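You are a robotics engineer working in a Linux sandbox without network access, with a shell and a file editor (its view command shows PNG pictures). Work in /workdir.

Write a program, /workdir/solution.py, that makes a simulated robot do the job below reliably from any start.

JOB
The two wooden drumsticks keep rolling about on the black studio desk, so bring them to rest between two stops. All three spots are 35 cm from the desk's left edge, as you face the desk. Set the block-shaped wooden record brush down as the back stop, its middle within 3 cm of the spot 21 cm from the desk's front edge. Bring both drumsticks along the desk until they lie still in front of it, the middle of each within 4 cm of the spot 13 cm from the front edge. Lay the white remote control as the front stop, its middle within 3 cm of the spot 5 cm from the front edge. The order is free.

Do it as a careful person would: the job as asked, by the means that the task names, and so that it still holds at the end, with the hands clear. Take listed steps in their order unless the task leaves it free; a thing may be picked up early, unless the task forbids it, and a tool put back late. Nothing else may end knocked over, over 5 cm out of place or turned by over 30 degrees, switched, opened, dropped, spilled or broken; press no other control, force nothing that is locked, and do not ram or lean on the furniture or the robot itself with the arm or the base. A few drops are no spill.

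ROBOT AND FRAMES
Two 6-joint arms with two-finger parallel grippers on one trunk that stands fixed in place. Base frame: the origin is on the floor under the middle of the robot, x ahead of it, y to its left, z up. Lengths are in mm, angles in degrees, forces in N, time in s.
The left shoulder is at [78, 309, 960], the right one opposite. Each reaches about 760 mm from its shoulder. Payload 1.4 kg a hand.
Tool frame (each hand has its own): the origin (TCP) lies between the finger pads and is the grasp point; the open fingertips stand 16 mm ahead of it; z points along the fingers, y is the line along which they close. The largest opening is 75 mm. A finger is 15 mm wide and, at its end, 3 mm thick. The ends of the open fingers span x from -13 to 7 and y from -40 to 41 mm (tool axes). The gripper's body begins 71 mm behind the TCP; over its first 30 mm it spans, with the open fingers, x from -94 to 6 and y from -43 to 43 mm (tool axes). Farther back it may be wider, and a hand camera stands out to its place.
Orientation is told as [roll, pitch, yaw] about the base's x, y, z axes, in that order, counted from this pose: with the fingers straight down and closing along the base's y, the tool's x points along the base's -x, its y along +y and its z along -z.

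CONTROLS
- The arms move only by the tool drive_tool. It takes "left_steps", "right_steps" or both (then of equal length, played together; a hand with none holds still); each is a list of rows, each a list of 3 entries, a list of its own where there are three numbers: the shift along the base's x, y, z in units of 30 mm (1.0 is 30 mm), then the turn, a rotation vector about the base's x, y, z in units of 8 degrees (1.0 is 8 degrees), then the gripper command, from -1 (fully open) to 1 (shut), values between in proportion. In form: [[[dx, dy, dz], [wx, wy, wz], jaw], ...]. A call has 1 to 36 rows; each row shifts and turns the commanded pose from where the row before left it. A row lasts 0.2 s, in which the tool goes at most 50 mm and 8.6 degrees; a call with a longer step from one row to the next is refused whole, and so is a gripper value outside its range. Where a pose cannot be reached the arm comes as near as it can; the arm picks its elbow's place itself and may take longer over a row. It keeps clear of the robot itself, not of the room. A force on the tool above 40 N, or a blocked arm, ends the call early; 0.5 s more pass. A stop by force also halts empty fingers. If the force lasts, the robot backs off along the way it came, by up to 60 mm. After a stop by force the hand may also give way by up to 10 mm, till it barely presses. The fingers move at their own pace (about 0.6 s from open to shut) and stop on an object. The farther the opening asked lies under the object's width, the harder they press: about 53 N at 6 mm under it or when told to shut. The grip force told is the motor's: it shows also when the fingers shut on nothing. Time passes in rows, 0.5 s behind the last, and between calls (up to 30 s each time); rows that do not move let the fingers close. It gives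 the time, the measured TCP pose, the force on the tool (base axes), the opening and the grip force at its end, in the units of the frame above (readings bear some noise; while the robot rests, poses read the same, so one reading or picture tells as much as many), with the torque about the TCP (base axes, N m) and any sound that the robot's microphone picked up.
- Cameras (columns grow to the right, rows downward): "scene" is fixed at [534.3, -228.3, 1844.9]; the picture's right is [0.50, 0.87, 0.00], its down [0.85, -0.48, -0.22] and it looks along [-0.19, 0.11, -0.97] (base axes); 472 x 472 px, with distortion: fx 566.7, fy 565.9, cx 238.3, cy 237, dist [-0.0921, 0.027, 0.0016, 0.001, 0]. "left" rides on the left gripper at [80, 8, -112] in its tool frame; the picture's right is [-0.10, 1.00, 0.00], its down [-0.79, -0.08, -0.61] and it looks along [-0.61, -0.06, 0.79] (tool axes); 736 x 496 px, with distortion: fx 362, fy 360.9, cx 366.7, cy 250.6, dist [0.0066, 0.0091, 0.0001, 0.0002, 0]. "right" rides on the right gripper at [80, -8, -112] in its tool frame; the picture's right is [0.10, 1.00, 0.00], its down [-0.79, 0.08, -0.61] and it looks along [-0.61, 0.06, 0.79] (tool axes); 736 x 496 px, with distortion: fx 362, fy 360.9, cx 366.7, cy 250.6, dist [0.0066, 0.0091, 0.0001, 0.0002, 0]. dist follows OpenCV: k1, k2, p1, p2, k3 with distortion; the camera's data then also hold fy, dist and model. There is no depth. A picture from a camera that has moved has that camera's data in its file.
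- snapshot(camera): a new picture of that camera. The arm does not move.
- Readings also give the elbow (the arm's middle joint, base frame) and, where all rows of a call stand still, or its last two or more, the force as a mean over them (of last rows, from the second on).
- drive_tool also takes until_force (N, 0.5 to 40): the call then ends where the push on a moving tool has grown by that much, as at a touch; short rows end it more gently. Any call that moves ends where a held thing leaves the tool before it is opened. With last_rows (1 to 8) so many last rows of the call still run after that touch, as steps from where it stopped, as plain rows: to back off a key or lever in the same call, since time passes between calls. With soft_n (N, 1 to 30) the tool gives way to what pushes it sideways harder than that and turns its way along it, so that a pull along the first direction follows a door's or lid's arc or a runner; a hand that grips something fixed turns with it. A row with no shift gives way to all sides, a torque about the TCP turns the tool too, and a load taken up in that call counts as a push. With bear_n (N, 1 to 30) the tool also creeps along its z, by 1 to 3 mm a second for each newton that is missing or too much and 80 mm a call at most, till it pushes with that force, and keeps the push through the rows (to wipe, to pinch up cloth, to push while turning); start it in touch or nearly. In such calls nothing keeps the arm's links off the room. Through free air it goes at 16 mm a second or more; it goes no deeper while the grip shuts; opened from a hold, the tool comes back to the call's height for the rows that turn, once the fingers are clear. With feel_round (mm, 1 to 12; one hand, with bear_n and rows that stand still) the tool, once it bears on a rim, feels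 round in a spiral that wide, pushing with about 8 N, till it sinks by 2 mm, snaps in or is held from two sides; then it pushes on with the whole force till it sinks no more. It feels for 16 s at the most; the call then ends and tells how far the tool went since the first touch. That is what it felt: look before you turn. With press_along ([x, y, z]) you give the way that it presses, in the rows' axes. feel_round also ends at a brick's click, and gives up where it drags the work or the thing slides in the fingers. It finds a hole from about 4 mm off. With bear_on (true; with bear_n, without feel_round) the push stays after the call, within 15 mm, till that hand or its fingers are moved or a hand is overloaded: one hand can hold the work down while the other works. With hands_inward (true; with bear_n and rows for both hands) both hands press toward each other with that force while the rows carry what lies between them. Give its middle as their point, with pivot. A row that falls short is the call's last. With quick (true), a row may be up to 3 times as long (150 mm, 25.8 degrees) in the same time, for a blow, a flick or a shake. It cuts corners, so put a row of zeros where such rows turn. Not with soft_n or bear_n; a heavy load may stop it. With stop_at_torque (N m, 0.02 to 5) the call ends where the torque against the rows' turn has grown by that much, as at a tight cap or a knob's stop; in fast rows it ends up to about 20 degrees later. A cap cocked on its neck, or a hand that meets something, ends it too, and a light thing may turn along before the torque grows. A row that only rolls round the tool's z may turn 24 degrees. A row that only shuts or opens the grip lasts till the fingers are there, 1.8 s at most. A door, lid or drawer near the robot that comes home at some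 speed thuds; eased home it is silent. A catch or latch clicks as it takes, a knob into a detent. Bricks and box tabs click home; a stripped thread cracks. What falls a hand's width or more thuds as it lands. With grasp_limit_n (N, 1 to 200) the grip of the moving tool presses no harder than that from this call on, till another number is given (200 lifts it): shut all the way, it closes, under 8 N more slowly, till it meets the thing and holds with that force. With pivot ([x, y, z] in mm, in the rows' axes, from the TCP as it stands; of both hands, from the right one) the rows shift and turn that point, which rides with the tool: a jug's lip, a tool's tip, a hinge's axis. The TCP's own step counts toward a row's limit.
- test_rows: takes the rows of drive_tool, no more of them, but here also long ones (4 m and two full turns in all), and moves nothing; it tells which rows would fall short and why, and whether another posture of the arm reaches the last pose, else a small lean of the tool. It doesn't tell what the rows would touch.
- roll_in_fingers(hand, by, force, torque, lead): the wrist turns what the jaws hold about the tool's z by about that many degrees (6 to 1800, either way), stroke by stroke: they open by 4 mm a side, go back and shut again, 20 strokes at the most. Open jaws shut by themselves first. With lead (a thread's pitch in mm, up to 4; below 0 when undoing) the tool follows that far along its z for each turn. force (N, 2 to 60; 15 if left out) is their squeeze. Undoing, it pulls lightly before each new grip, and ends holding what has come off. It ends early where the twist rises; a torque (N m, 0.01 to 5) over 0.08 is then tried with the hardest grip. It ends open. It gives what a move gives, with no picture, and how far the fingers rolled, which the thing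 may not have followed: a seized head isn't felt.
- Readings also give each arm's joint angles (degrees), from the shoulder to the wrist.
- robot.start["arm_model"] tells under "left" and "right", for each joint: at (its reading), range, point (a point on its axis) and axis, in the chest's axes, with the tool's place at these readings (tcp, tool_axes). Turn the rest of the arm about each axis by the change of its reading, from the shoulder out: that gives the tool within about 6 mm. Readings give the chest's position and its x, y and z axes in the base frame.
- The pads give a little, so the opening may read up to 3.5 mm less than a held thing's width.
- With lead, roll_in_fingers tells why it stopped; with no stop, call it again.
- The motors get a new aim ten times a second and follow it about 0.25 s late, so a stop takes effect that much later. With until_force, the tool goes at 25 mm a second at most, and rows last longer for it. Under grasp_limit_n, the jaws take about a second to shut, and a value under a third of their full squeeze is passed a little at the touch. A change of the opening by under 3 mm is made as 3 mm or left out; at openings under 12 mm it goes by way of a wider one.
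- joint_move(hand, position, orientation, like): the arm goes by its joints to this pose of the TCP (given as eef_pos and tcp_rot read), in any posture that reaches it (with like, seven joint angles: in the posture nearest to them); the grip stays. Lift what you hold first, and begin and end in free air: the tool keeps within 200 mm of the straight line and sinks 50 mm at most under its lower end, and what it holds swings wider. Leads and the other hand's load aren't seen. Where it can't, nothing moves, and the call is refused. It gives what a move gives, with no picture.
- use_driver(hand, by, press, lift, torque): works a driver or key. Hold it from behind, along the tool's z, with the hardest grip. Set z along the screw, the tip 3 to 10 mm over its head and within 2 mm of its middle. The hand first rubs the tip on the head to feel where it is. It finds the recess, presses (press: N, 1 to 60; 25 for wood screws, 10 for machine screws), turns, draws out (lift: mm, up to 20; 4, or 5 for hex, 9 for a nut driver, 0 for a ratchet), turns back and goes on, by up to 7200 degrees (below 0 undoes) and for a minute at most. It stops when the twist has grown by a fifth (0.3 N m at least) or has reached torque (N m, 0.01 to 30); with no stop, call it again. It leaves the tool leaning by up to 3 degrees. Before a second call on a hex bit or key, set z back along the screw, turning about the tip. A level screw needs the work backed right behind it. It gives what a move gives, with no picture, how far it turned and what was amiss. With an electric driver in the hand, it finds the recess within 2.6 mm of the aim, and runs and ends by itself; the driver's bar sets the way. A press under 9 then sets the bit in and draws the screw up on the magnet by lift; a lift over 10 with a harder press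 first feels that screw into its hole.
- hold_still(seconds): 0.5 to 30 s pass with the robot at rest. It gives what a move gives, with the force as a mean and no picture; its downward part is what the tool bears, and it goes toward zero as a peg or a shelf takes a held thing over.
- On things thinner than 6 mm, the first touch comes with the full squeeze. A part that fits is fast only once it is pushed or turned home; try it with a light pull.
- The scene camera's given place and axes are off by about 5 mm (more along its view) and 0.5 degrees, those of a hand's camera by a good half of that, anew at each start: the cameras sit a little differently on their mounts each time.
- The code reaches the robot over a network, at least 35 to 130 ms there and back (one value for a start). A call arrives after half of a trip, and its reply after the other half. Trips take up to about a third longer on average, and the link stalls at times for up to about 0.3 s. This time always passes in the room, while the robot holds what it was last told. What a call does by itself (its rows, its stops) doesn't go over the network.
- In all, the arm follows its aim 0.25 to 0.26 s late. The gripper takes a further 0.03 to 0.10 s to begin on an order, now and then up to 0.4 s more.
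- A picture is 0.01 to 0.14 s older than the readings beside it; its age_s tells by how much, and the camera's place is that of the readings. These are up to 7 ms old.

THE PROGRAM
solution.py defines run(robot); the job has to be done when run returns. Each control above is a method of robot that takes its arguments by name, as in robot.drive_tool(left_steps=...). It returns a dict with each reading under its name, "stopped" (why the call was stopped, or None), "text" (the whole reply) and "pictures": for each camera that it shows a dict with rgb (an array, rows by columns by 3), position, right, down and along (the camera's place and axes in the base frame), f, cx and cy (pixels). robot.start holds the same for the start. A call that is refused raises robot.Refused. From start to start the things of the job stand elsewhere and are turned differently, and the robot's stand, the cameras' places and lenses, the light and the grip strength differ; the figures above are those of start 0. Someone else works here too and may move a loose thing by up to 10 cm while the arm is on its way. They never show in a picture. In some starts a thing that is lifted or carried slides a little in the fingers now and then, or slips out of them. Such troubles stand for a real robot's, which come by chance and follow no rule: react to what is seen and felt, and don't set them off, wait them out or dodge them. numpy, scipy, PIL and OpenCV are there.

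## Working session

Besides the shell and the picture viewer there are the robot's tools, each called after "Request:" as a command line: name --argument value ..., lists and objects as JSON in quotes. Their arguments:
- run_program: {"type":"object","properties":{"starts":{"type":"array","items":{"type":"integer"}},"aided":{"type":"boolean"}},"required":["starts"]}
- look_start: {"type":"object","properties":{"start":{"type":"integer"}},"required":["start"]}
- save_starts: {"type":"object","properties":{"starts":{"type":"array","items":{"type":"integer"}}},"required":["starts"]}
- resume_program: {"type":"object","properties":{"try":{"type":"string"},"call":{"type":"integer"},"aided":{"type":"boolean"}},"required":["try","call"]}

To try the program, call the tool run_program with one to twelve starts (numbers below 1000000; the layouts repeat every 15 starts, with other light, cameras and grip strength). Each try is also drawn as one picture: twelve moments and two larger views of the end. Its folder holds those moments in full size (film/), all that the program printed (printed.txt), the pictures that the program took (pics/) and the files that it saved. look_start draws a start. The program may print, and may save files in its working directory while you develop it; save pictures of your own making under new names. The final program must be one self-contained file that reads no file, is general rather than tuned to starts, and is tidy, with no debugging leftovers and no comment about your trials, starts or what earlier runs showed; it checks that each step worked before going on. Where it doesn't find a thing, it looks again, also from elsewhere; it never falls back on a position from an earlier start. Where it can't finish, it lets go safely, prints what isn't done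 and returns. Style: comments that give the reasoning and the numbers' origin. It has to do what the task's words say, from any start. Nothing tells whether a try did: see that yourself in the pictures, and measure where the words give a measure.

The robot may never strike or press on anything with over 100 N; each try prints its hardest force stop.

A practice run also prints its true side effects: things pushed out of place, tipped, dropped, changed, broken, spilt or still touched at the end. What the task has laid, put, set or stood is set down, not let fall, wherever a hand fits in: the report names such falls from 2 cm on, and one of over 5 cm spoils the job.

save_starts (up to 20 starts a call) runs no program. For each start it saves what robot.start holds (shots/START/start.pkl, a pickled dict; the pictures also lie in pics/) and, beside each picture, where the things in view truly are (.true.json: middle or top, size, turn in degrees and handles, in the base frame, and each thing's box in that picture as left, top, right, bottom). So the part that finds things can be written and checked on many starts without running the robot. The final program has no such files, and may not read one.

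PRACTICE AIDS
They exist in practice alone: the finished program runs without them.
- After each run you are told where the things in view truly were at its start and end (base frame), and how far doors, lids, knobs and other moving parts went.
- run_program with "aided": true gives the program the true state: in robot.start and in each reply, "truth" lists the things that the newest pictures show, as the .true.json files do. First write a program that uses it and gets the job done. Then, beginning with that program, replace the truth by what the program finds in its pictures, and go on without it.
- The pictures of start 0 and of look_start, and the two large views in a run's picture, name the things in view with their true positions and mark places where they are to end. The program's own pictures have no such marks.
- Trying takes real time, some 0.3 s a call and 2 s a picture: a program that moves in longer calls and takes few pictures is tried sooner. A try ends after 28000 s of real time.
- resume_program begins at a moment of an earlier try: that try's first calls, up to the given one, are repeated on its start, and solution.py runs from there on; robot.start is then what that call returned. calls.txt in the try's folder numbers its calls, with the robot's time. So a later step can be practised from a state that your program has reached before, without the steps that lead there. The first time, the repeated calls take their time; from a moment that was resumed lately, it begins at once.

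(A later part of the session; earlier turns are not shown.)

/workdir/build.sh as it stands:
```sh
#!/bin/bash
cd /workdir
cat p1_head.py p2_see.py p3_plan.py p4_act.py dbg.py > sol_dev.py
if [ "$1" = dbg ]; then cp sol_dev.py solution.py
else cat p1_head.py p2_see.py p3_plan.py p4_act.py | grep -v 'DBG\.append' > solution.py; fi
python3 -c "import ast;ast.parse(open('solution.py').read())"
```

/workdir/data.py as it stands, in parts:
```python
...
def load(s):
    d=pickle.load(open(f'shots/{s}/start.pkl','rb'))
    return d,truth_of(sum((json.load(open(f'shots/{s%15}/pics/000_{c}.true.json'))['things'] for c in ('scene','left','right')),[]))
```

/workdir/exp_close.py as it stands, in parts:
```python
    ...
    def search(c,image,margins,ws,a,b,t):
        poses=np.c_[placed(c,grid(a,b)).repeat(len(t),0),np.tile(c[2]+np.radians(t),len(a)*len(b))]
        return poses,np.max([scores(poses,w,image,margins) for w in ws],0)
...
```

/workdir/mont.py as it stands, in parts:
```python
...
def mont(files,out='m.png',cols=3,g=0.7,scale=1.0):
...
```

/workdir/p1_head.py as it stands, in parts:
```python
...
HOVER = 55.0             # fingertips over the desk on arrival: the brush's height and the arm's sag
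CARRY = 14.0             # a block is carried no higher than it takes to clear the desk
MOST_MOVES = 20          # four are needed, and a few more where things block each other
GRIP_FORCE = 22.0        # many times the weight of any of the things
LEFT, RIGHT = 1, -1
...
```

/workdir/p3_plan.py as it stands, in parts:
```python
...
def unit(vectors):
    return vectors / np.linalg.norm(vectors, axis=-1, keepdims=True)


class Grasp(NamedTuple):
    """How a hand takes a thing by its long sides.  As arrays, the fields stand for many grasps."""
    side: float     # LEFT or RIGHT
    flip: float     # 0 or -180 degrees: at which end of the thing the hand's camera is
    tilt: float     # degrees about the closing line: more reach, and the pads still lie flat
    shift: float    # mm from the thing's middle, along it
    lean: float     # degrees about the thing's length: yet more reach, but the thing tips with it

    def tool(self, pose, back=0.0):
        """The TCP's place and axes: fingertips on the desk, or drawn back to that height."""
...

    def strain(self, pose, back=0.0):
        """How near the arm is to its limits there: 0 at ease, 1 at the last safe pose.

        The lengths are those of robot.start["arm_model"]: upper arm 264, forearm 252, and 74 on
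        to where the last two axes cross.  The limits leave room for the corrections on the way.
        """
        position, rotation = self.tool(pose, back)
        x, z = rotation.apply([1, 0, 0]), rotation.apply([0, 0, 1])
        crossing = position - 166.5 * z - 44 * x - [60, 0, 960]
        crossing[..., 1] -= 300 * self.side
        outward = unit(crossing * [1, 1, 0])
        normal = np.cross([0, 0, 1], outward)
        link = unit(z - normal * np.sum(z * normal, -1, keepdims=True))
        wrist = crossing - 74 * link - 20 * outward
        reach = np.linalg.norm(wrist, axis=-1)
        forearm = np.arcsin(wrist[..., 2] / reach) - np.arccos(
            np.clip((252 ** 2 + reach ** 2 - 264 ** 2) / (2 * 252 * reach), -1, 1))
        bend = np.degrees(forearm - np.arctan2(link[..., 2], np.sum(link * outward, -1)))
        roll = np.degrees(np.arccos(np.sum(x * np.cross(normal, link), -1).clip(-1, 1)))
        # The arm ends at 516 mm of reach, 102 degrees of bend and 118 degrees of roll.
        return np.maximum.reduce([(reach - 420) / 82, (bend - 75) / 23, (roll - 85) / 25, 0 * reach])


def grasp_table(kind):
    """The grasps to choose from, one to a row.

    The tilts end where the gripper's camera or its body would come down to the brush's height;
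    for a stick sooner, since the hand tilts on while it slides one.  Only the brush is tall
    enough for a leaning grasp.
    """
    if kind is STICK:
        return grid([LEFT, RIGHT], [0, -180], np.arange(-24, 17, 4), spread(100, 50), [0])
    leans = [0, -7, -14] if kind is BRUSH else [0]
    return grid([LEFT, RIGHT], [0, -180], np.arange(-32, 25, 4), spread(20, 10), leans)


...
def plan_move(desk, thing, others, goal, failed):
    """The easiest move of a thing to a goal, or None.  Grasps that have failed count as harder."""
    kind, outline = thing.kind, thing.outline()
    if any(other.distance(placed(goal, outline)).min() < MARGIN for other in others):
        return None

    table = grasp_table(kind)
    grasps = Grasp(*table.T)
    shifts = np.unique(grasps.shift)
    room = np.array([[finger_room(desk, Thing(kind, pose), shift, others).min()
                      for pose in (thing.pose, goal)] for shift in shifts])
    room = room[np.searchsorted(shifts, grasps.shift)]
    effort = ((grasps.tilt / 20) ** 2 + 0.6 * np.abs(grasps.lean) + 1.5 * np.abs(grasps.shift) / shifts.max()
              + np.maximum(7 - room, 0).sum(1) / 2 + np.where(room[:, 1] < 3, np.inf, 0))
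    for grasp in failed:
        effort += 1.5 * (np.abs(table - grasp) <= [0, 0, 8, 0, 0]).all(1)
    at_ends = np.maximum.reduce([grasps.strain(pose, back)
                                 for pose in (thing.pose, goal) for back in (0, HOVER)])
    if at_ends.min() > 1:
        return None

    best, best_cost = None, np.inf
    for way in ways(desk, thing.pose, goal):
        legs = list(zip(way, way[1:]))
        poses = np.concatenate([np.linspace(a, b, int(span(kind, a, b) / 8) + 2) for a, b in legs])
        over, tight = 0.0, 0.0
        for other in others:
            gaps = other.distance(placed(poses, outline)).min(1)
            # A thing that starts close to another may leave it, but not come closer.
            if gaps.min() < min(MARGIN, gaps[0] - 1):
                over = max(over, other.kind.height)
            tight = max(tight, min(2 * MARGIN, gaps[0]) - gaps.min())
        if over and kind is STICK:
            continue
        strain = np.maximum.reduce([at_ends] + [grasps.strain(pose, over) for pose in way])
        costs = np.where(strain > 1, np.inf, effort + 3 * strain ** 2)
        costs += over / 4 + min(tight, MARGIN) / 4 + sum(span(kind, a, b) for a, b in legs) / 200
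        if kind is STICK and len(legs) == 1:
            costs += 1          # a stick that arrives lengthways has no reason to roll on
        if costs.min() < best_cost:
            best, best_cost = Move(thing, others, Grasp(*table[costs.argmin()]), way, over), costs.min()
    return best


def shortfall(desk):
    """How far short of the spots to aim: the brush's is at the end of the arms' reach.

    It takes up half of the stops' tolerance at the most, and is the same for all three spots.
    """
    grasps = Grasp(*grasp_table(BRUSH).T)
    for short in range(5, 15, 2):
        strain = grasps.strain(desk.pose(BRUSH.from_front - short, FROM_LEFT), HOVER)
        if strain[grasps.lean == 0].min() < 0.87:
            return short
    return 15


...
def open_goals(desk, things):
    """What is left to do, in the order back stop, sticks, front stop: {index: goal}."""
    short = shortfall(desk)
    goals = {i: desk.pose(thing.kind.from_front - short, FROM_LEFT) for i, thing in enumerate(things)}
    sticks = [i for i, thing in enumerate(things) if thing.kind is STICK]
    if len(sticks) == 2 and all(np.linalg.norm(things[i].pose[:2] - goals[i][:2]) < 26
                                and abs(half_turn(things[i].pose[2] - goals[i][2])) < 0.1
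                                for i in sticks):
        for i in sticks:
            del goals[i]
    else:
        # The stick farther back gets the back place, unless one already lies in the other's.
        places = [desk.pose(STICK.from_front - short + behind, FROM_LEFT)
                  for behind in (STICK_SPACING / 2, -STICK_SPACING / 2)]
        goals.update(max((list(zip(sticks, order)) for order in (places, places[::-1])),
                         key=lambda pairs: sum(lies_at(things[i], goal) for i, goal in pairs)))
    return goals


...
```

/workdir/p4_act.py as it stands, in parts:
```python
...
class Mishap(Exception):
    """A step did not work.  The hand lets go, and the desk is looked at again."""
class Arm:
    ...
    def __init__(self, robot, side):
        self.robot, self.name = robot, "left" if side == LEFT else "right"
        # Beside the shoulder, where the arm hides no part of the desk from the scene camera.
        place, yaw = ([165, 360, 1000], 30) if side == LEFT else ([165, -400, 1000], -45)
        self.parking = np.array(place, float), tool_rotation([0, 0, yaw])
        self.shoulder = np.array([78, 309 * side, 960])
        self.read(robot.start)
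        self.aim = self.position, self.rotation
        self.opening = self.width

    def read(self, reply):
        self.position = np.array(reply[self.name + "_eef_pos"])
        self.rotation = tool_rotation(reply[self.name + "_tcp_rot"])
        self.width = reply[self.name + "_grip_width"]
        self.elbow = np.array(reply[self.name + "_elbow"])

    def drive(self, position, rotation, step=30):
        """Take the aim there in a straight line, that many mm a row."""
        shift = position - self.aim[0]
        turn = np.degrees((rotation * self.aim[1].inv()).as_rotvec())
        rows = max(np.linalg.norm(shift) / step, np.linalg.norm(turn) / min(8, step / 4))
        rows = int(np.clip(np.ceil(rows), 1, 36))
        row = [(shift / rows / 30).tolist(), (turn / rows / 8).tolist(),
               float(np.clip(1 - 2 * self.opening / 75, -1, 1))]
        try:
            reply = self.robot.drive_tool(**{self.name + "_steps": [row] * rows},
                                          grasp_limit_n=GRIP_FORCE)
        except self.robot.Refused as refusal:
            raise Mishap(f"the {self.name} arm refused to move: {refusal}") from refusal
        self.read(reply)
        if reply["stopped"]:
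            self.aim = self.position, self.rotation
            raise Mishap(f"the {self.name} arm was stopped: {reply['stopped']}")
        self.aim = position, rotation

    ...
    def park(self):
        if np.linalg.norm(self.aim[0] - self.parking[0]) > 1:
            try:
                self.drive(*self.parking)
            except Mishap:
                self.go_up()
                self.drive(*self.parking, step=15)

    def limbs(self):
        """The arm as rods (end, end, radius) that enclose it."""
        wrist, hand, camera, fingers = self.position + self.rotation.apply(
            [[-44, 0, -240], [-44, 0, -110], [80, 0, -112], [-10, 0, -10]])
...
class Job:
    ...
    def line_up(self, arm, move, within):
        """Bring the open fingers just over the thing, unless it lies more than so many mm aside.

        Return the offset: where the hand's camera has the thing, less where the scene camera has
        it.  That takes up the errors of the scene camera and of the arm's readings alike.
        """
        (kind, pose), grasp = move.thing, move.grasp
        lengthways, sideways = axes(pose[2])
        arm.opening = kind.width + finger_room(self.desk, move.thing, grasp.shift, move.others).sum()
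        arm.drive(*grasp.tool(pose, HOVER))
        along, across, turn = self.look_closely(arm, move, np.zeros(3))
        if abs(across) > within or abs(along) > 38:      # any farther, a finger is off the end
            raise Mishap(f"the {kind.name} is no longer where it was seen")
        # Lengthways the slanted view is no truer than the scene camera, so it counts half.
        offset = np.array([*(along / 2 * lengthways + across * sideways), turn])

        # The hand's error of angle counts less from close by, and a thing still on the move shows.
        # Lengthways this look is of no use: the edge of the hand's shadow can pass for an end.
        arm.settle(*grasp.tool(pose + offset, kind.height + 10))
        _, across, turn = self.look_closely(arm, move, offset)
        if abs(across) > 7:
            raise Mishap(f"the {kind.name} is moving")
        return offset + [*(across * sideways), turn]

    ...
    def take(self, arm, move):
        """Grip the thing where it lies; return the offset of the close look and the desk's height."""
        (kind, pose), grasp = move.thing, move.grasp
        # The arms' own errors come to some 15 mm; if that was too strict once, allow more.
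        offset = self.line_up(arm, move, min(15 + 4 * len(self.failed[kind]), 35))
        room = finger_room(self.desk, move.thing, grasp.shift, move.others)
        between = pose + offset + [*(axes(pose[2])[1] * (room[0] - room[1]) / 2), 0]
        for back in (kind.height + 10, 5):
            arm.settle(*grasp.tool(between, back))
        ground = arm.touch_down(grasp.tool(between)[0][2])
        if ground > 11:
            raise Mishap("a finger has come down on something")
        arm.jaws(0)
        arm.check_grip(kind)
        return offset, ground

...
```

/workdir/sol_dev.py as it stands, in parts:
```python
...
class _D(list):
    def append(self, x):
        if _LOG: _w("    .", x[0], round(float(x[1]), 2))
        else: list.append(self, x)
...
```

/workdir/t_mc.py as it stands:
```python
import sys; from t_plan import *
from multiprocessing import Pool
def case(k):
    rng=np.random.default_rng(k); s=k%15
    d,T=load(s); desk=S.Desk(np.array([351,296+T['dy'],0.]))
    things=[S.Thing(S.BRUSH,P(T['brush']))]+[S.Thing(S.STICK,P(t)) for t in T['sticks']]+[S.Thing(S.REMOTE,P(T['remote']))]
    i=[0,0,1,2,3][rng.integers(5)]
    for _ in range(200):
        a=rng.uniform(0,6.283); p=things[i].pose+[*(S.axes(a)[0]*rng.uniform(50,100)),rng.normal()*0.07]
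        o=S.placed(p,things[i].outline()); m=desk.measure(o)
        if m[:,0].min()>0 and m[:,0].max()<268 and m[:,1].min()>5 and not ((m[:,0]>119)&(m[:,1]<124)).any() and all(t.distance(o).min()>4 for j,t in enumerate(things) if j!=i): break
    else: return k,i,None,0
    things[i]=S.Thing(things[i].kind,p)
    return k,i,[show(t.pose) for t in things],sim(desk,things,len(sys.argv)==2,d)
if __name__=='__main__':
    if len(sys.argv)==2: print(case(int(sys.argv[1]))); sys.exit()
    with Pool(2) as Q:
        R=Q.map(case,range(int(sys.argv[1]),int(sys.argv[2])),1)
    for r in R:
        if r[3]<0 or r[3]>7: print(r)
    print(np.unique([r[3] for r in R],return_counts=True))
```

```bash
cd /workdir && python3 - <<'E'
s=open('p3_plan.py').read()
old=s[s.index("    def strain(self, pose, back=0.0):"):s.index("def grasp_table(kind):")]
new='''    def strain(self, pose, back=0.0):
        """How near the arm is to its limits there: 0 at ease, 1 at the last pose to plan for.

        The arm ends at 516 mm of reach, 102 degrees of bend and 118 degrees of roll, which is a
        strain of 1.17 or more; the rest is room for the corrections on the way.
        """
        reach, bend, roll = posture(self.side, *self.tool(pose, back))
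        return np.max([(reach - 420) / 82, (bend - 75) / 23, (roll - 85) / 25], 0).clip(0)


'''
s=s.replace(old,new)
s=s.replace('''class Grasp(NamedTuple):''','''def posture(side, position, rotation):
    """For a tool's pose: the arm's reach from shoulder to wrist, and the wrist's bend and roll.

    The lengths are those of robot.start["arm_model"]: upper arm 264, forearm 252, and 74 on to
    where the last two axes cross.
    """
    x, z = rotation.apply([1, 0, 0]), rotation.apply([0, 0, 1])
    crossing = position - 166.5 * z - 44 * x - [60, 0, 960]
    crossing[..., 1] -= 300 * side
    outward = unit(crossing * [1, 1, 0])
    normal = np.cross([0, 0, 1], outward)
    link = unit(z - normal * np.sum(z * normal, -1, keepdims=True))
    wrist = crossing - 74 * link - 20 * outward
    reach = np.linalg.norm(wrist, axis=-1)
    forearm = np.arcsin(wrist[..., 2] / reach) - np.arccos(
        np.clip((252 ** 2 + reach ** 2 - 264 ** 2) / (2 * 252 * reach), -1, 1))
    bend = forearm - np.arctan2(link[..., 2], np.sum(link * outward, -1))
    roll = np.arccos(np.sum(x * np.cross(normal, link), -1).clip(-1, 1))
    return reach, np.degrees(bend), np.degrees(roll)


class Grasp(NamedTuple):''')
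s=s.replace('''    for grasp in failed:
        effort += 1.5 * (np.abs(table - grasp) <= [0, 0, 8, 0, 0]).all(1)
''','''    for grasp in failed:
        # An arm's error depends on its posture, so the other hand or flip is worth trying too.
        alike = np.abs(table - grasp) <= [0, 0, 8, 0, 0]
        effort += 1.5 * alike.all(1) + alike[:, :2].all(1)
''')
s=s.replace("effort + 3 * strain ** 2)","effort + 3 * (1 + len(failed)) * strain ** 2)")
s=s.replace('''    """The easiest move of a thing to a goal, or None.  Grasps that have failed count as harder."""''','''    """The easiest move of a thing to a goal, or None.

    Grasps like those that have failed count as harder, and so does, with each failure, any strain.
    """''')
open('p3_plan.py','w').write(s)

s=open('p4_act.py').read()
s=s.replace('''        self.robot, self.name = robot, "left" if side == LEFT else "right"
''','''        self.robot, self.side, self.name = robot, side, "left" if side == LEFT else "right"
''')
s=s.replace('''        """Take the aim there in a straight line, that many mm a row."""
''','''        """Take the aim there in a straight line, that many mm a row."""
        # Stay 4 mm short of a straight elbow, where the arm lurches and its reckoned force leaps.
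        beyond = max(posture(self.side, position, rotation)[0] - 512, 0)
        position = position - beyond * unit((position - self.shoulder) * [1, 1, 0])
''')
s=s.replace('''                self.drive(*self.parking, step=15)
''','''                self.drive(*self.parking, step=15)
            # Folded up, the arm hardly sags; so this is what a stop has left unknown of the aim.
            if np.linalg.norm(self.position - self.aim[0]) > 8:
                self.aim = self.position, self.rotation
''')
s=s.replace('''        if abs(across) > within or abs(along) > 38:      # any farther, a finger is off the end
''','''        if abs(across) > within or abs(along) > within + 20:
''')
s=s.replace('''        # The arms' own errors come to some 15 mm; if that was too strict once, allow more.
        offset = self.line_up(arm, move, min(15 + 4 * len(self.failed[kind]), 35))
''','''        # An arm's own error is mostly under 15 mm, but 6 degrees at the wrist come to twice that.
        offset = self.line_up(arm, move, min(15 + 6 * len(self.failed[kind]), 35))
        if max(grasp.strain(end + offset, HOVER) for end in (pose, move.way[-1])) > 1.15:
            raise Mishap(f"the {arm.name} hand does not reach as far as its readings say")
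''')
open('p4_act.py','w').write(s)
s=open('p1_head.py').read()
s=s.replace("MOST_MOVES = 20          # four are needed, and a few more where things block each other","MOST_MOVES = 30          # four are needed; more where things block each other or a try fails")
open('p1_head.py','w').write(s)
E
./build.sh dbg; python3 t_mc.py 0 60 | tail -3
```

```text
(array([3, 4, 5, 6]), array([ 1, 43, 11,  5]))
```

Request:
run_program --starts '[192]' --aided true

```text
start 192: the program ran to its end; ended at 212 s after 127 calls; force stops 0; side effects: none; picture: runs/014_start192/film.png
truly, at the start (base frame, mm): velvet brush middle [532.0, -41.0, 795.0], turned -90.0 degrees; studio desk top [490.0, -570.0, 780.0], turned -90.0 degrees; drumstick middle [446.0, -315.0, 787.0], turned 83.0 degrees; drumstick middle [385.0, -343.0, 787.0], turned -90.0 degrees; remote control middle [389.0, 139.0, 787.0], turned -160.0 degrees; remote control brightness two key middle [386.0, 114.0, 794.0], slid to -0.0 (shut 0.0, open 1.0); remote control pink key middle [392.0, 97.0, 794.0], slid to -0.0 (shut 0.0, open 1.0); remote control brightness five key middle [380.0, 131.0, 794.0], slid to -0.0 (shut 0.0, open 1.0); remote control brightness eight key middle [373.0, 148.0, 794.0], slid to -0.0 (shut 0.0, open 1.0); remote control brightness one key middle [397.0, 118.0, 794.0], slid to -0.0 (shut 0.0, open 1.0); remote control blue key middle [403.0, 101.0, 794.0], slid to -0.0 (shut 0.0, open 1.0); remote control brightness four key middle [390.0, 135.0, 794.0], slid to -0.0 (shut 0.0, open 1.0); remote control brightness seven key middle [384.0, 152.0, 794.0], slid to -0.0 (shut 0.0, open 1.0); remote control white key middle [407.0, 122.0, 794.0],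 slid to -0.0 (shut 0.0, open 1.0); remote control teal key middle [414.0, 105.0, 794.0], slid to -0.0 (shut 0.0, open 1.0); remote control brightness three key middle [401.0, 139.0, 794.0], slid to -0.0 (shut 0.0, open 1.0)
truly, at the end (base frame, mm): velvet brush middle [555.0, -105.0, 795.0], turned -89.0 degrees; studio desk top [490.0, -570.0, 780.0], turned -90.0 degrees; drumstick middle [496.0, -112.0, 787.0], turned 90.0 degrees; drumstick middle [464.0, -121.0, 787.0], turned -90.0 degrees; remote control middle [404.0, -108.0, 787.0], turned 180.0 degrees; remote control pink key middle [392.0, -148.0, 794.0], slid to -0.0 (shut 0.0, open 1.0); remote control blue key middle [404.0, -148.0, 794.0], slid to -0.0 (shut 0.0, open 1.0); remote control brightness two key middle [392.0, -130.0, 794.0], slid to -0.0 (shut 0.0, open 1.0); remote control teal key middle [415.0, -148.0, 794.0], slid to -0.0 (shut 0.0, open 1.0); remote control brightness one key middle [404.0, -130.0, 794.0], slid to -0.0 (shut 0.0, open 1.0); remote control brightness five key middle [392.0, -112.0, 794.0], slid to -0.0 (shut 0.0, open 1.0); remote control white key middle [415.0, -130.0, 794.0], slid to -0.0 (shut 0.0, open 1.0); music keyboard low d key middle [376.0, -395.0, 643.0], turned to -0.0 degrees (shut 0.0, open 4.0); remote control brightness four key middle [404.0, -112.0, 794.0], slid to -0.0 (shut 0.0, open 1.0); music keyboard low c key middle [383.0, -370.0, 643.0], turned to -0.0 degrees (shut 0.0, open 4.0); music keyboard lowest a key middle [376.0, -324.0, 643.0], turned to -0.0 degrees (shut 0.0, open 4.0)
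truly, parts that move: remote control brightness two key slides from 0 (shut) to 1 (open) mm: -0 at the start, -0 to -0 on the way, -0 at the end; remote control pink key slides from 0 (shut) to 1 (open) mm: -0 at the start, -0 to -0 on the way, -0 at the end; remote control brightness five key slides from 0 (shut) to 1 (open) mm: -0 at the start, -0 to -0 on the way, -0 at the end; remote control brightness eight key slides from 0 (shut) to 1 (open) mm: -0 at the start, -0 to -0 on the way, -0 at the end; remote control brightness one key slides from 0 (shut) to 1 (open) mm: -0 at the start, -0 to -0 on the way, -0 at the end; remote control blue key slides from 0 (shut) to 1 (open) mm: -0 at the start, -0 to -0 on the way, -0 at the end; remote control brightness four key slides from 0 (shut) to 1 (open) mm: -0 at the start, -0 to -0 on the way, -0 at the end; remote control brightness seven key slides from 0 (shut) to 1 (open) mm: -0 at the start, -0 to -0 on the way, -0 at the end
Done: record brush 10 mm from its spot.
Done: drumstick 13 mm from its spot.
Done: drumstick 21 mm from its spot.
Done: remote control 1 mm from its spot.
```

```bash
cd /workdir && python3 - <<'E'
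import re,glob,numpy as np
A=[]
for f in sorted(glob.glob('runs/01[0-4]*/log.txt')):
    t=open(f).read(); s=int(re.search(r'start(\d+)',f)[1]); dy=-102 if s%15 in(7,10,12) else -52
    sv=re.findall(r'SURVEY \((.*?)\) (.*)',t)[-1]; corner=[float(x) for x in sv[0].split(',')]
    seen=np.array([[float(x) for x in m.split(',')] for m in re.findall(r'\((.*?)\)',sv[1])])
    l=[x for x in t.split('\n') if 'scene' in x and 'snap' in x][-1]
    T={}
    for n,p in re.findall(r'(\w{4})\[(.*?)\]',l): T.setdefault(n,[]).append([float(x) for x in p.split(',')][:2])
    tr=np.array(T['velv']+sorted(T['drum'],reverse=True)+T['remo'])
    d=tr-[[550,dy],[470,dy],[470,dy],[390,dy]]
    A.append(np.r_[d.ravel(),np.hypot(*d.T),corner[0],(tr[:,0]-seen[:,0])])
    print(f[5:17],d.astype(int).tolist(),np.hypot(*d.T).round(),corner[0],(tr[:,0]-seen[:,0]).round())
A=np.array(A); np.set_printoptions(precision=1,suppress=True,linewidth=200)
print('mean',A.mean(0)); print('sd  ',A.std(0)); print('max ',A.max(0)); print('min ',A.min(0))
E
```

```text
010_start120 [[1, 3], [24, 5], [-13, 2], [12, 1]] [ 3. 25. 13. 12.] 355.2 [-3. -4. -3. -3.]
010_start121 [[5, 4], [29, -3], [-11, 3], [6, -4]] [ 6. 29. 11.  7.] 348.3 [6. 5. 5. 6.]
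010_start122 [[0, -2], [14, 2], [-21, 3], [8, -8]] [ 2. 14. 21. 11.] 357.1 [-6. -6. -6. -6.]
010_start123 [[7, -1], [28, -10], [-11, -1], [19, -6]] [ 7. 30. 11. 20.] 352.6 [1. 1. 0. 1.]
010_start124 [[2, 0], [24, -1], [-9, -4], [13, 0]] [ 2. 24. 10. 13.] 348.7 [4. 3. 4. 4.]
010_start125 [[1, -1], [27, -1], [-9, -1], [16, -5]] [ 1. 27.  9. 17.] 348.1 [2. 3. 3. 3.]
010_start126 [[6, 2], [26, 1], [-8, 0], [9, -3]] [ 6. 26.  8.  9.] 347.4 [2. 2. 2. 2.]
010_start127 [[5, 5], [20, -1], [-13, 3], [4, -2]] [ 7. 20. 13.  4.] 350.2 [-4. -5. -4. -3.]
011_start128 [[8, -6], [25, -3], [-8, -2], [7, -6]] [10. 25.  8.  9.] 353.9 [2. 2. 2. 2.]
011_start129 [[9, 1], [24, -6], [-10, -4], [8, -3]] [ 9. 25. 11.  9.] 347.7 [5. 5. 5. 5.]
011_start130 [[3, -3], [21, 2], [-12, -2], [5, -4]] [ 4. 21. 12.  6.] 350.7 [-0. -1. -0.  1.]
011_start131 [[-5, 2], [12, -1], [-21, 2], [1, -6]] [ 5. 12. 21.  6.] 356.9 [-7. -8. -8. -8.]
011_start132 [[4, 4], [32, -6], [-10, -14], [14, 0]] [ 6. 33. 17. 14.] 350.0 [ 0. -1. -1.  0.]
011_start133 [[-1, 1], [-4, 3], [-21, 0], [6, -5]] [ 1.  5. 21.  8.] 354.6 [-2. -3. -2. -3.]
011_start134 [[6, -3], [26, -2], [-6, -3], [5, -9]] [ 7. 26.  7. 10.] 351.1 [ 1.  0. -0.  0.]
011_start138 [[6, 1], [19, -3], [-14, -2], [10, -7]] [ 6. 19. 14. 12.] 346.0 [1. 2. 1. 1.]
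011_start140 [[3, -2], [22, -6], [-11, -9], [16, -6]] [ 4. 23. 14. 17.] 346.5 [5. 5. 4. 5.]
011_start141 [[5, -2], [28, 5], [-10, 0], [6, -12]] [ 5. 28. 10. 13.] 351.0 [4. 1. 2. 3.]
012_start155 [[17, -6], [28, 7], [-7, 7], [15, -7]] [18. 29. 10. 17.] 346.2 [7. 6. 6. 6.]
012_start156 [[11, 0], [25, 5], [-7, -5], [9, -1]] [11. 25.  9.  9.] 348.1 [2. 2. 3. 3.]
012_start157 [[12, 2], [29, -3], [-8, 0], [12, -4]] [12. 29.  8. 13.] 349.9 [2. 1. 1. 1.]
013_start171 [[6, -2], [29, -4], [-8, -8], [6, -12]] [ 6. 29. 11. 13.] 350.3 [5. 4. 2. 3.]
013_start172 [[5, 0], [26, -4], [-15, -5], [6, -16]] [ 5. 26. 16. 17.] 355.4 [-2. -3. -4. -4.]
013_start176 [[-2, -2], [14, 5], [-19, 0], [3, -7]] [ 3. 15. 19.  8.] 360.3 [-6. -9. -8. -8.]
013_start187 [[13, 5], [31, 0], [-6, -2], [10, -4]] [14. 31.  6. 11.] 350.5 [5. 6. 5. 6.]
013_start190 [[8, 1], [27, -3], [-7, -4], [8, -1]] [ 8. 27.  8.  8.] 348.9 [4. 2. 2. 4.]
013_start192 [[8, 6], [26, -11], [-8, -18], [3, -1]] [10. 28. 20.  3.] 348.0 [6. 5. 5. 5.]
014_start192 [[5, -3], [26, -10], [-6, -19], [14, -6]] [ 6. 28. 20. 15.] 348.2 [6. 5. 5. 6.]
mean [  5.3   0.1  23.5  -1.5 -11.   -3.    9.   -5.1   6.6  24.3  12.8  11.2 350.8   1.5   0.8   0.8   1.1]
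sd   [4.6 3.1 7.2 4.7 4.5 5.9 4.5 3.9 3.8 6.2 4.7 4.1 3.6 3.9 4.1 3.9 4. ]
max  [ 17.    6.   32.    7.   -6.    7.   19.    1.   18.   32.6  21.2  19.9 360.3   7.1   6.2   5.8   6.4]
min  [ -5.   -6.   -4.  -11.  -21.  -19.    1.  -16.    1.4   5.    6.3   3.2 346.   -7.4  -8.6  -8.2  -8.3]
```

```bash
cd /workdir && python3 - <<'E'
s=open('p3_plan.py').read()
s=s.replace("for short in range(5, 15, 2):","for short in range(7, 15, 2):")
s=s.replace("goals[i][:2]) < 26","goals[i][:2]) < 24")
open('p3_plan.py','w').write(s)
E
./build.sh dbg; cat t_scene.py data.py; ls shots | wc -l
```

```text
import sys,time; from data import *; import sol_dev as S
np.set_printoptions(precision=1,suppress=True,linewidth=200)
rows=[]
def err(p,t): return np.array([p[0]-t[0],p[1]-t[1],np.degrees(S.half_turn(p[2]-np.radians(t[2])))])
t0=time.time()
for s in range(int(sys.argv[1]),int(sys.argv[2])):
    d,T=load(s); p=d['pictures']['scene']; S.DBG.clear()
    f=S.find_front_edge(p); desk=S.find_desk(p,f) if f is not None else None
    if desk is None: print(s,'no desk',f); continue
    r=S.find_block(p,S.REMOTE,desk,[]); b=S.find_block(p,S.BRUSH,desk,[] if r is None else [S.Thing(S.REMOTE,r)]); st=S.find_sticks(p,desk)
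    # errors in the desk's frame, against the nominal corner
    def dm(q): m=desk.measure(q[:2]); return np.array([351+m[0],296+T['dy']-m[1],q[2]-desk.corner[2]])
    eb=err(dm(b),T['brush']) if b is not None else np.full(3,np.nan); er=err(dm(r),T['remote']) if r is not None else np.full(3,np.nan)
    es=[min((err(dm(q),t) for q,_ in st),key=lambda e:abs(e[0])+abs(e[2]),default=np.full(3,np.nan)) for t in T['sticks']]
    row=np.r_[eb,er,es[0],es[1]]; rows.append(row)
    if not (np.abs(row)<np.tile([5,8,2.5],4)).all() or len(st)!=2: print(s,row,len(st),[round(x[1]) for x in st],[round(float(v),2) for _,v in S.DBG])
R=np.array(rows); print('med',np.nanmedian(R,0)); print('mad',1.48*np.nanmedian(np.abs(R-np.nanmedian(R,0)),0)); print((time.time()-t0)/len(R))
import pickle, json, numpy as np
def truth_of(things):
    T={'sticks':[]}
    for t in things:
        n=t['name']
        if n=='drumstick':
            p=np.array([*t['centre'][:2],t['yaw']%180])
            if not any(np.allclose(p,q) for q in T['sticks']): T['sticks'].append(p)
        elif n=='velvet brush': T['brush']=np.array([*t['centre'][:2],t['yaw']%180])
        elif n=='remote control': T['remote']=np.array([*t['centre'][:2],(t['yaw']+90)%180])
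        elif n=='studio desk': T['dy']=t['top'][1]+520
    T['sticks'].sort(key=lambda p:-p[0])
    return T
def load(s):
    d=pickle.load(open(f'shots/{s}/start.pkl','rb'))
    return d,truth_of(sum((json.load(open(f'shots/{s%15}/pics/000_{c}.true.json'))['things'] for c in ('scene','left','right')),[]))
75
```

Request:
save_starts --starts '[200,201,202,203,204,205,206,207,208,209,210,211,212,213,214,215,216,217,218,219]'

```text
shots/200: start.pkl, pics/000_scene.true.json, pics/000_right.true.json, pics/000_left.true.json
shots/201: start.pkl, pics/000_scene.true.json, pics/000_right.true.json, pics/000_left.true.json
shots/202: start.pkl, pics/000_scene.true.json, pics/000_right.true.json, pics/000_left.true.json
shots/203: start.pkl, pics/000_scene.true.json, pics/000_right.true.json, pics/000_left.true.json
shots/204: start.pkl, pics/000_scene.true.json, pics/000_right.true.json, pics/000_left.true.json
shots/205: start.pkl, pics/000_scene.true.json, pics/000_right.true.json, pics/000_left.true.json
shots/206: start.pkl, pics/000_scene.true.json, pics/000_right.true.json, pics/000_left.true.json
shots/207: start.pkl, pics/000_scene.true.json, pics/000_right.true.json, pics/000_left.true.json
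shots/208: start.pkl, pics/000_scene.true.json, pics/000_right.true.json, pics/000_left.true.json
shots/209: start.pkl, pics/000_scene.true.json, pics/000_right.true.json, pics/000_left.true.json
shots/210: start.pkl, pics/000_scene.true.json, pics/000_right.true.json, pics/000_left.true.json
shots/211: start.pkl, pics/000_scene.true.json, pics/000_right.true.json, pics/000_left.true.json
shots/212: start.pkl, pics/000_scene.true.json, pics/000_right.true.json, pics/000_left.true.json
shots/213: start.pkl, pics/000_scene.true.json, pics/000_right.true.json, pics/000_left.true.json
shots/214: start.pkl, pics/000_scene.true.json, pics/000_right.true.json, pics/000_left.true.json
shots/215: start.pkl, pics/000_scene.true.json, pics/000_right.true.json, pics/000_left.true.json
shots/216: start.pkl, pics/000_scene.true.json, pics/000_right.true.json, pics/000_left.true.json
shots/217: start.pkl, pics/000_scene.true.json, pics/000_right.true.json, pics/000_left.true.json
shots/218: start.pkl, pics/000_scene.true.json, pics/000_right.true.json, pics/000_left.true.json
shots/219: start.pkl, pics/000_scene.true.json, pics/000_right.true.json, pics/000_left.true.json
```

Request:
save_starts --starts '[220,221,222,223,224,225,226,227,228,229,230,231,232,233,234,235,236,237,238,239]'

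```text
shots/220: start.pkl, pics/000_scene.true.json, pics/000_right.true.json, pics/000_left.true.json
shots/221: start.pkl, pics/000_scene.true.json, pics/000_right.true.json, pics/000_left.true.json
shots/222: start.pkl, pics/000_scene.true.json, pics/000_right.true.json, pics/000_left.true.json
shots/223: start.pkl, pics/000_scene.true.json, pics/000_right.true.json, pics/000_left.true.json
shots/224: start.pkl, pics/000_scene.true.json, pics/000_right.true.json, pics/000_left.true.json
shots/225: start.pkl, pics/000_scene.true.json, pics/000_right.true.json, pics/000_left.true.json
shots/226: start.pkl, pics/000_scene.true.json, pics/000_right.true.json, pics/000_left.true.json
shots/227: start.pkl, pics/000_scene.true.json, pics/000_right.true.json, pics/000_left.true.json
shots/228: start.pkl, pics/000_scene.true.json, pics/000_right.true.json, pics/000_left.true.json
shots/229: start.pkl, pics/000_scene.true.json, pics/000_right.true.json, pics/000_left.true.json
shots/230: start.pkl, pics/000_scene.true.json, pics/000_right.true.json, pics/000_left.true.json
shots/231: start.pkl, pics/000_scene.true.json, pics/000_right.true.json, pics/000_left.true.json
shots/232: start.pkl, pics/000_scene.true.json, pics/000_right.true.json, pics/000_left.true.json
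shots/233: start.pkl, pics/000_scene.true.json, pics/000_right.true.json, pics/000_left.true.json
shots/234: start.pkl, pics/000_scene.true.json, pics/000_right.true.json, pics/000_left.true.json
shots/235: start.pkl, pics/000_scene.true.json, pics/000_right.true.json, pics/000_left.true.json
shots/236: start.pkl, pics/000_scene.true.json, pics/000_right.true.json, pics/000_left.true.json
shots/237: start.pkl, pics/000_scene.true.json, pics/000_right.true.json, pics/000_left.true.json
shots/238: start.pkl, pics/000_scene.true.json, pics/000_right.true.json, pics/000_left.true.json
shots/239: start.pkl, pics/000_scene.true.json, pics/000_right.true.json, pics/000_left.true.json
```

Request:
save_starts --starts '[240,241,242,243,244,245,246,247,248,249,250,251,252,253,254,255,256,257,258,259]'

```text
shots/240: start.pkl, pics/000_scene.true.json, pics/000_right.true.json, pics/000_left.true.json
shots/241: start.pkl, pics/000_scene.true.json, pics/000_right.true.json, pics/000_left.true.json
shots/242: start.pkl, pics/000_scene.true.json, pics/000_right.true.json, pics/000_left.true.json
shots/243: start.pkl, pics/000_scene.true.json, pics/000_right.true.json, pics/000_left.true.json
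shots/244: start.pkl, pics/000_scene.true.json, pics/000_right.true.json, pics/000_left.true.json
shots/245: start.pkl, pics/000_scene.true.json, pics/000_right.true.json, pics/000_left.true.json
shots/246: start.pkl, pics/000_scene.true.json, pics/000_right.true.json, pics/000_left.true.json
shots/247: start.pkl, pics/000_scene.true.json, pics/000_right.true.json, pics/000_left.true.json
shots/248: start.pkl, pics/000_scene.true.json, pics/000_right.true.json, pics/000_left.true.json
shots/249: start.pkl, pics/000_scene.true.json, pics/000_right.true.json, pics/000_left.true.json
shots/250: start.pkl, pics/000_scene.true.json, pics/000_right.true.json, pics/000_left.true.json
shots/251: start.pkl, pics/000_scene.true.json, pics/000_right.true.json, pics/000_left.true.json
shots/252: start.pkl, pics/000_scene.true.json, pics/000_right.true.json, pics/000_left.true.json
shots/253: start.pkl, pics/000_scene.true.json, pics/000_right.true.json, pics/000_left.true.json
shots/254: start.pkl, pics/000_scene.true.json, pics/000_right.true.json, pics/000_left.true.json
shots/255: start.pkl, pics/000_scene.true.json, pics/000_right.true.json, pics/000_left.true.json
shots/256: start.pkl, pics/000_scene.true.json, pics/000_right.true.json, pics/000_left.true.json
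shots/257: start.pkl, pics/000_scene.true.json, pics/000_right.true.json, pics/000_left.true.json
shots/258: start.pkl, pics/000_scene.true.json, pics/000_right.true.json, pics/000_left.true.json
shots/259: start.pkl, pics/000_scene.true.json, pics/000_right.true.json, pics/000_left.true.json
```

Request:
save_starts --starts '[260,261,262,263,264,265,266,267,268,269,270,271,272,273,274,275,276,277,278,279]'

```text
shots/260: start.pkl, pics/000_scene.true.json, pics/000_right.true.json, pics/000_left.true.json
shots/261: start.pkl, pics/000_scene.true.json, pics/000_right.true.json, pics/000_left.true.json
shots/262: start.pkl, pics/000_scene.true.json, pics/000_right.true.json, pics/000_left.true.json
shots/263: start.pkl, pics/000_scene.true.json, pics/000_right.true.json, pics/000_left.true.json
shots/264: start.pkl, pics/000_scene.true.json, pics/000_right.true.json, pics/000_left.true.json
shots/265: start.pkl, pics/000_scene.true.json, pics/000_right.true.json, pics/000_left.true.json
shots/266: start.pkl, pics/000_scene.true.json, pics/000_right.true.json, pics/000_left.true.json
shots/267: start.pkl, pics/000_scene.true.json, pics/000_right.true.json, pics/000_left.true.json
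shots/268: start.pkl, pics/000_scene.true.json, pics/000_right.true.json, pics/000_left.true.json
shots/269: start.pkl, pics/000_scene.true.json, pics/000_right.true.json, pics/000_left.true.json
shots/270: start.pkl, pics/000_scene.true.json, pics/000_right.true.json, pics/000_left.true.json
shots/271: start.pkl, pics/000_scene.true.json, pics/000_right.true.json, pics/000_left.true.json
shots/272: start.pkl, pics/000_scene.true.json, pics/000_right.true.json, pics/000_left.true.json
shots/273: start.pkl, pics/000_scene.true.json, pics/000_right.true.json, pics/000_left.true.json
shots/274: start.pkl, pics/000_scene.true.json, pics/000_right.true.json, pics/000_left.true.json
shots/275: start.pkl, pics/000_scene.true.json, pics/000_right.true.json, pics/000_left.true.json
shots/276: start.pkl, pics/000_scene.true.json, pics/000_right.true.json, pics/000_left.true.json
shots/277: start.pkl, pics/000_scene.true.json, pics/000_right.true.json, pics/000_left.true.json
shots/278: start.pkl, pics/000_scene.true.json, pics/000_right.true.json, pics/000_left.true.json
shots/279: start.pkl, pics/000_scene.true.json, pics/000_right.true.json, pics/000_left.true.json
```

Request:
save_starts --starts '[280,281,282,283,284,285,286,287,288,289,290,291,292,293,294,295,296,297,298,299]'

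```text
shots/280: start.pkl, pics/000_scene.true.json, pics/000_right.true.json, pics/000_left.true.json
shots/281: start.pkl, pics/000_scene.true.json, pics/000_right.true.json, pics/000_left.true.json
shots/282: start.pkl, pics/000_scene.true.json, pics/000_right.true.json, pics/000_left.true.json
shots/283: start.pkl, pics/000_scene.true.json, pics/000_right.true.json, pics/000_left.true.json
shots/284: start.pkl, pics/000_scene.true.json, pics/000_right.true.json, pics/000_left.true.json
shots/285: start.pkl, pics/000_scene.true.json, pics/000_right.true.json, pics/000_left.true.json
shots/286: start.pkl, pics/000_scene.true.json, pics/000_right.true.json, pics/000_left.true.json
shots/287: start.pkl, pics/000_scene.true.json, pics/000_right.true.json, pics/000_left.true.json
shots/288: start.pkl, pics/000_scene.true.json, pics/000_right.true.json, pics/000_left.true.json
shots/289: start.pkl, pics/000_scene.true.json, pics/000_right.true.json, pics/000_left.true.json
shots/290: start.pkl, pics/000_scene.true.json, pics/000_right.true.json, pics/000_left.true.json
shots/291: start.pkl, pics/000_scene.true.json, pics/000_right.true.json, pics/000_left.true.json
shots/292: start.pkl, pics/000_scene.true.json, pics/000_right.true.json, pics/000_left.true.json
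shots/293: start.pkl, pics/000_scene.true.json, pics/000_right.true.json, pics/000_left.true.json
shots/294: start.pkl, pics/000_scene.true.json, pics/000_right.true.json, pics/000_left.true.json
shots/295: start.pkl, pics/000_scene.true.json, pics/000_right.true.json, pics/000_left.true.json
shots/296: start.pkl, pics/000_scene.true.json, pics/000_right.true.json, pics/000_left.true.json
shots/297: start.pkl, pics/000_scene.true.json, pics/000_right.true.json, pics/000_left.true.json
shots/298: start.pkl, pics/000_scene.true.json, pics/000_right.true.json, pics/000_left.true.json
shots/299: start.pkl, pics/000_scene.true.json, pics/000_right.true.json, pics/000_left.true.json
```

```bash
cd /workdir; (python3 t_scene.py 200 250 > a1.txt &) ; python3 t_scene.py 250 300 > a2.txt; sleep 8; cat a1.txt a2.txt | cut -c1-230
```

```text
207 [-2.2  2.5 -0.  -0.4  2.5 -0.3 -4.6  2.7 -0.9 -4.8  5.5 -0.6] 3 [2, 2, 14] [695.41, 0.39, 0.34, 414.72, 323.39, 157.38]
208 [-3.9  1.2  0.1 -4.4  1.   0.  -5.6 -0.2 -0.6 -5.4  1.3 -0.2] 2 [4, 2] [784.78, 0.45, 0.37, 402.05, 397.32, 64.0, 31.54]
211 [-5.4  2.6 -0.1 -3.8  1.  -0.1 -4.5  3.7 -0.  -4.3  2.  -0. ] 2 [2, 2] [707.43, 0.45, 0.4, 438.37, 317.04, 52.21]
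214 [-3.1  5.8  0.1 -1.4  6.5 -0.5 -5.6 10.8 -0.4 -5.3 11.6 -0.5] 3 [2, 2, 12] [777.12, 0.4, 0.41, 443.25, 410.33, 283.45]
218 [ -1.    5.3   5.9  -1.    3.5  -1.9  -3.5 -30.4  -0.6  -4.2 -56.3  -0.2] 2 [36, 62] [647.69, 0.38, 0.34, 283.79, 231.95, 56.05]
223 [-1.5 -0.1 -0.1 -0.8  1.3 -0.5 -4.7 -2.5 -1.  -5.1  1.5 -0.7] 2 [3, 3] [702.33, 0.37, 0.33, 443.21, 437.4, 61.02, 38.94]
226 [-4.6 -0.3 -0.3 -4.2  0.9  0.1 -4.8 -1.4 -0.1 -5.4 -2.6 -0.1] 2 [4, 4] [796.18, 0.41, 0.38, 466.66, 409.47, 54.69]
228 [-7.8  3.1  0.3 -5.9  1.1 -0.5 -6.2  6.2  0.5 -5.6  7.1 -0.1] 2 [2, 2] [651.02, 0.38, 0.41, 444.22, 320.88, 51.37]
229 [ -2.    0.8   0.2  -1.2   3.4  -0.3  -3.    1.6  -0.4  -3.5 -35.   -0.5] 2 [4, 35] [722.24, 0.4, 0.42, 391.17, 289.38, 44.31]
233 [ -3.4   5.2   0.2  -1.6   5.4  -0.   -4.9   8.6  -0.4  -4.6 -33.7  -0.9] 2 [2, 43] [735.9, 0.37, 0.41, 441.16, 263.95, 32.82]
236 [-2.8  1.8 -2.4 -0.2  1.9 -0.2 -2.7 12.1 -0.2 -2.9  0.8 -0.3] 2 [2, 12] [503.51, 0.33, 0.38, 374.08, 250.23, 60.47, 35.96]
240 [-3.5  0.1 -2.   0.2  1.4 -0.9 -3.7 16.   0.7 -5.4 69.1 -0.6] 2 [76, 17] [589.87, 0.43, 0.38, 272.67, 242.93, 84.59, 67.7, 31.52]
242 [ -2.1  -0.1  -0.5   0.5   1.2  -0.6  -3.3  -2.   -0.8  -4.6 -68.2  -0.3] 2 [3, 70] [690.1, 0.37, 0.4, 339.86, 273.67, 28.47]
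243 [ -7.    4.1  -0.5  -4.2   2.1  -0.5   0.8 231.5   1.   -3.6 107.6  -0. ] 2 [6, 104] [431.75, 0.35, 0.41, 190.65, 195.07, 58.17]
244 [ nan  nan  nan  nan  nan  nan -5.3 38.9 -0.3 -5.4 18.5 -0.2] 2 [60, 80] [641.64, 0.2, 0.2, 259.9, 235.06, 56.03]
245 [ -3.5   4.7   0.3  -0.3   6.1  -0.2  -3.3  10.3  -0.3  -3.6 -25.3  -0.5] 2 [3, 36] [616.26, 0.42, 0.44, 392.04, 312.0, 66.03, 43.06]
248 no desk [363.8   0.   -0. ]
med [-2.8  1.3 -0.1 -1.   1.4 -0.3 -4.1  1.5 -0.3 -4.2  1.3 -0.4]
mad [1.2 1.9 0.4 0.9 1.1 0.3 0.9 4.2 0.2 0.7 3.5 0.2]
2.6238830673451328
253 [ -5.3   1.6  -0.5  -2.6   0.6  -0.2 -10.9  48.6  -0.6  -4.4   4.2  -0.3] 2 [4, 50] [705.4, 0.39, 0.38, 417.61, 306.63, 82.91, 33.94]
254 [-4.1  8.5 -0.  -1.5  5.5 -0.  -3.8 11.2 -0.1 -3.2 10.5 -0.3] 2 [2, 2] [814.91, 0.42, 0.47, 413.96, 343.54, 44.29]
256 [-2.8  0.2 -0.8 -1.8  0.2 -0.1 -1.7 39.8  0.5 -4.3 71.7 -0. ] 2 [40, 74] [713.54, 0.46, 0.38, 325.6, 254.58, 69.51, 44.13]
257 [ -1.8   0.8   0.1   0.2   2.9  -0.6  -1.8  -3.   -0.6  -3.2 -82.5  -0.2] 2 [4, 81] [746.74, 0.39, 0.41, 244.81, 237.16, 70.92, 21.89]
258 [-6.2  2.9  0.1 -4.6  1.5  0.2 -5.3  5.9  0.4 -4.5  6.2 -0. ] 2 [4, 4] [680.06, 0.46, 0.41, 437.13, 296.29, 53.53]
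261 [-2.8 -0.9 -0.9 -2.6 -0.7 -0.2  2.2 32.3 -0.1 -4.3 -4.5 -0. ] 2 [36, 4] [548.34, 0.44, 0.41, 346.24, 194.78, 76.1, 39.2]
262 [-2.4  3.4 -0.5  1.1  4.3  0.2 -4.4  8.3 -0.4 -3.7  6.5 -0. ] 2 [2, 2] [736.25, 0.37, 0.38, 403.92, 311.05, 25.53]
264 [-3.2  6.6  0.3 -0.4  5.  -0.8 -3.7 11.3 -0.  -3.7 10.9 -0.3] 2 [2, 2] [695.99, 0.34, 0.42, 302.77, 230.9, 44.46]
266 [ -1.2   0.5  -0.5   0.5   1.3  -0.4  -2.3   0.3  -0.2  61.7 -53.7  -3.2] 1 [2] [509.5, 0.44, 0.45, 297.9, 42.92]
267 [ -1.1   2.9   0.4  -0.5   5.2  -0.6  -2.6  -0.4  -0.7  -3.8 -30.3  -0.4] 2 [5, 30] [730.54, 0.39, 0.39, 430.42, 347.44, 64.84, 41.6]
274 [-5.   0.5  0.5 -2.8  1.8 -3.4 -4.6  0.6 -0.  -4.8  0.2 -0.1] 2 [4, 4] [660.18, 0.25, 0.45, 323.82, 230.42, 49.21]
275 [-2.4  3.9 -0.2  nan  nan  nan -3.4  4.2 -0.3 -3.9  3.8 -0.3] 2 [4, 5] [720.03, 0.18, 0.43, 344.62, 244.52, 59.12]
279 [  nan   nan   nan   1.2   4.   -4.3  -3.9   8.9   0.   -4.6 -56.8  -0.3] 2 [2, 66] [603.86, 0.25, 0.21, 259.87, 222.8, 43.8]
280 [ -3.9   1.3  -1.3  -1.2   0.7  -0.2  -4.6  46.9  -0.6  14.  203.2  -0.6] 2 [48, 4] [565.92, 0.45, 0.32, 357.34, 224.4, 89.46, 51.8]
283 [ -0.8   2.   -0.4   0.8   5.   -0.7  -3.8   2.4  -1.   -5.  -61.2  -0.5] 2 [4, 64] [691.27, 0.36, 0.37, 343.14, 250.87, 63.41, 49.74]
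286 [-4.4  6.   0.1 -1.5  4.2 -1.1 -4.6 11.7 -0.3 -4.3  9.7 -0.3] 2 [2, 2] [724.31, 0.4, 0.4, 464.17, 397.63, 65.47, 53.72]
289 no desk [364.1   0.   -0. ]
292 [-1.8 -0.9 -0.7 -0.3  1.1 -0.1 -5.9  1.9 -0.5 -5.4 -0.2 -0.3] 2 [3, 2] [791.81, 0.35, 0.34, 424.79, 419.56, 51.7]
296 [ -0.3   3.6  -0.1   0.7   4.7  -0.5  -2.9 -32.6  -0.4  -3.5   2.7  -0.3] 2 [34, 4] [646.9, 0.4, 0.39, 342.87, 182.3, 53.95]
299 [ -2.2   2.4   0.4  -0.2   3.2  -0.2  -2.9 -40.4  -0.2  -2.9   2.6  -0.3] 2 [42, 4] [712.67, 0.42, 0.47, 311.72, 237.61, 42.67]
med [-2.4  1.6 -0.1 -0.9  2.1 -0.2 -3.7  1.9 -0.3 -3.8  1.4 -0.3]
mad [1.5 2.1 0.5 1.  2.2 0.3 1.2 4.9 0.3 0.8 4.2 0.2]
2.604822348575203
```

```bash
cd /workdir && cat mont.py && python3 - <<'E'
from data import *; from mont import mont; import cv2
ims=[]
for s in (214,244,248,289,266,275,279,243,280,261,274,257):
    d,T=load(s); im=d['pictures']['scene']['rgb'].copy(); cv2.putText(im,str(s),(4,20),0,0.7,(255,255,0),2); ims.append(im)
mont(ims,cols=4,scale=1,g=0.7)
E
```

```text
import sys, cv2, numpy as np
def mont(files,out='m.png',cols=3,g=0.7,scale=1.0):
    ims=[]
    for f in files:
        im=cv2.imread(f) if isinstance(f,str) else f[...,::-1].copy()
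        im=(255*(im/255.)**g).astype(np.uint8)
        if scale!=1: im=cv2.resize(im,None,fx=scale,fy=scale,interpolation=cv2.INTER_AREA)
        if isinstance(f,str): cv2.putText(im,'/'.join(f.split('/')[1::2])[:-4],(4,14),0,0.45,(0,255,255),1)
        ims.append(im)
    h=max(i.shape[0] for i in ims); w=max(i.shape[1] for i in ims)
    m=np.zeros((h*((len(ims)+cols-1)//cols),w*cols,3),np.uint8)
    for k,i in enumerate(ims): m[h*(k//cols):h*(k//cols)+i.shape[0],w*(k%cols):w*(k%cols)+i.shape[1]]=i
    cv2.imwrite(out,m)
if __name__=='__main__': mont(sys.argv[3:],cols=int(sys.argv[1]),scale=float(sys.argv[2]))
```

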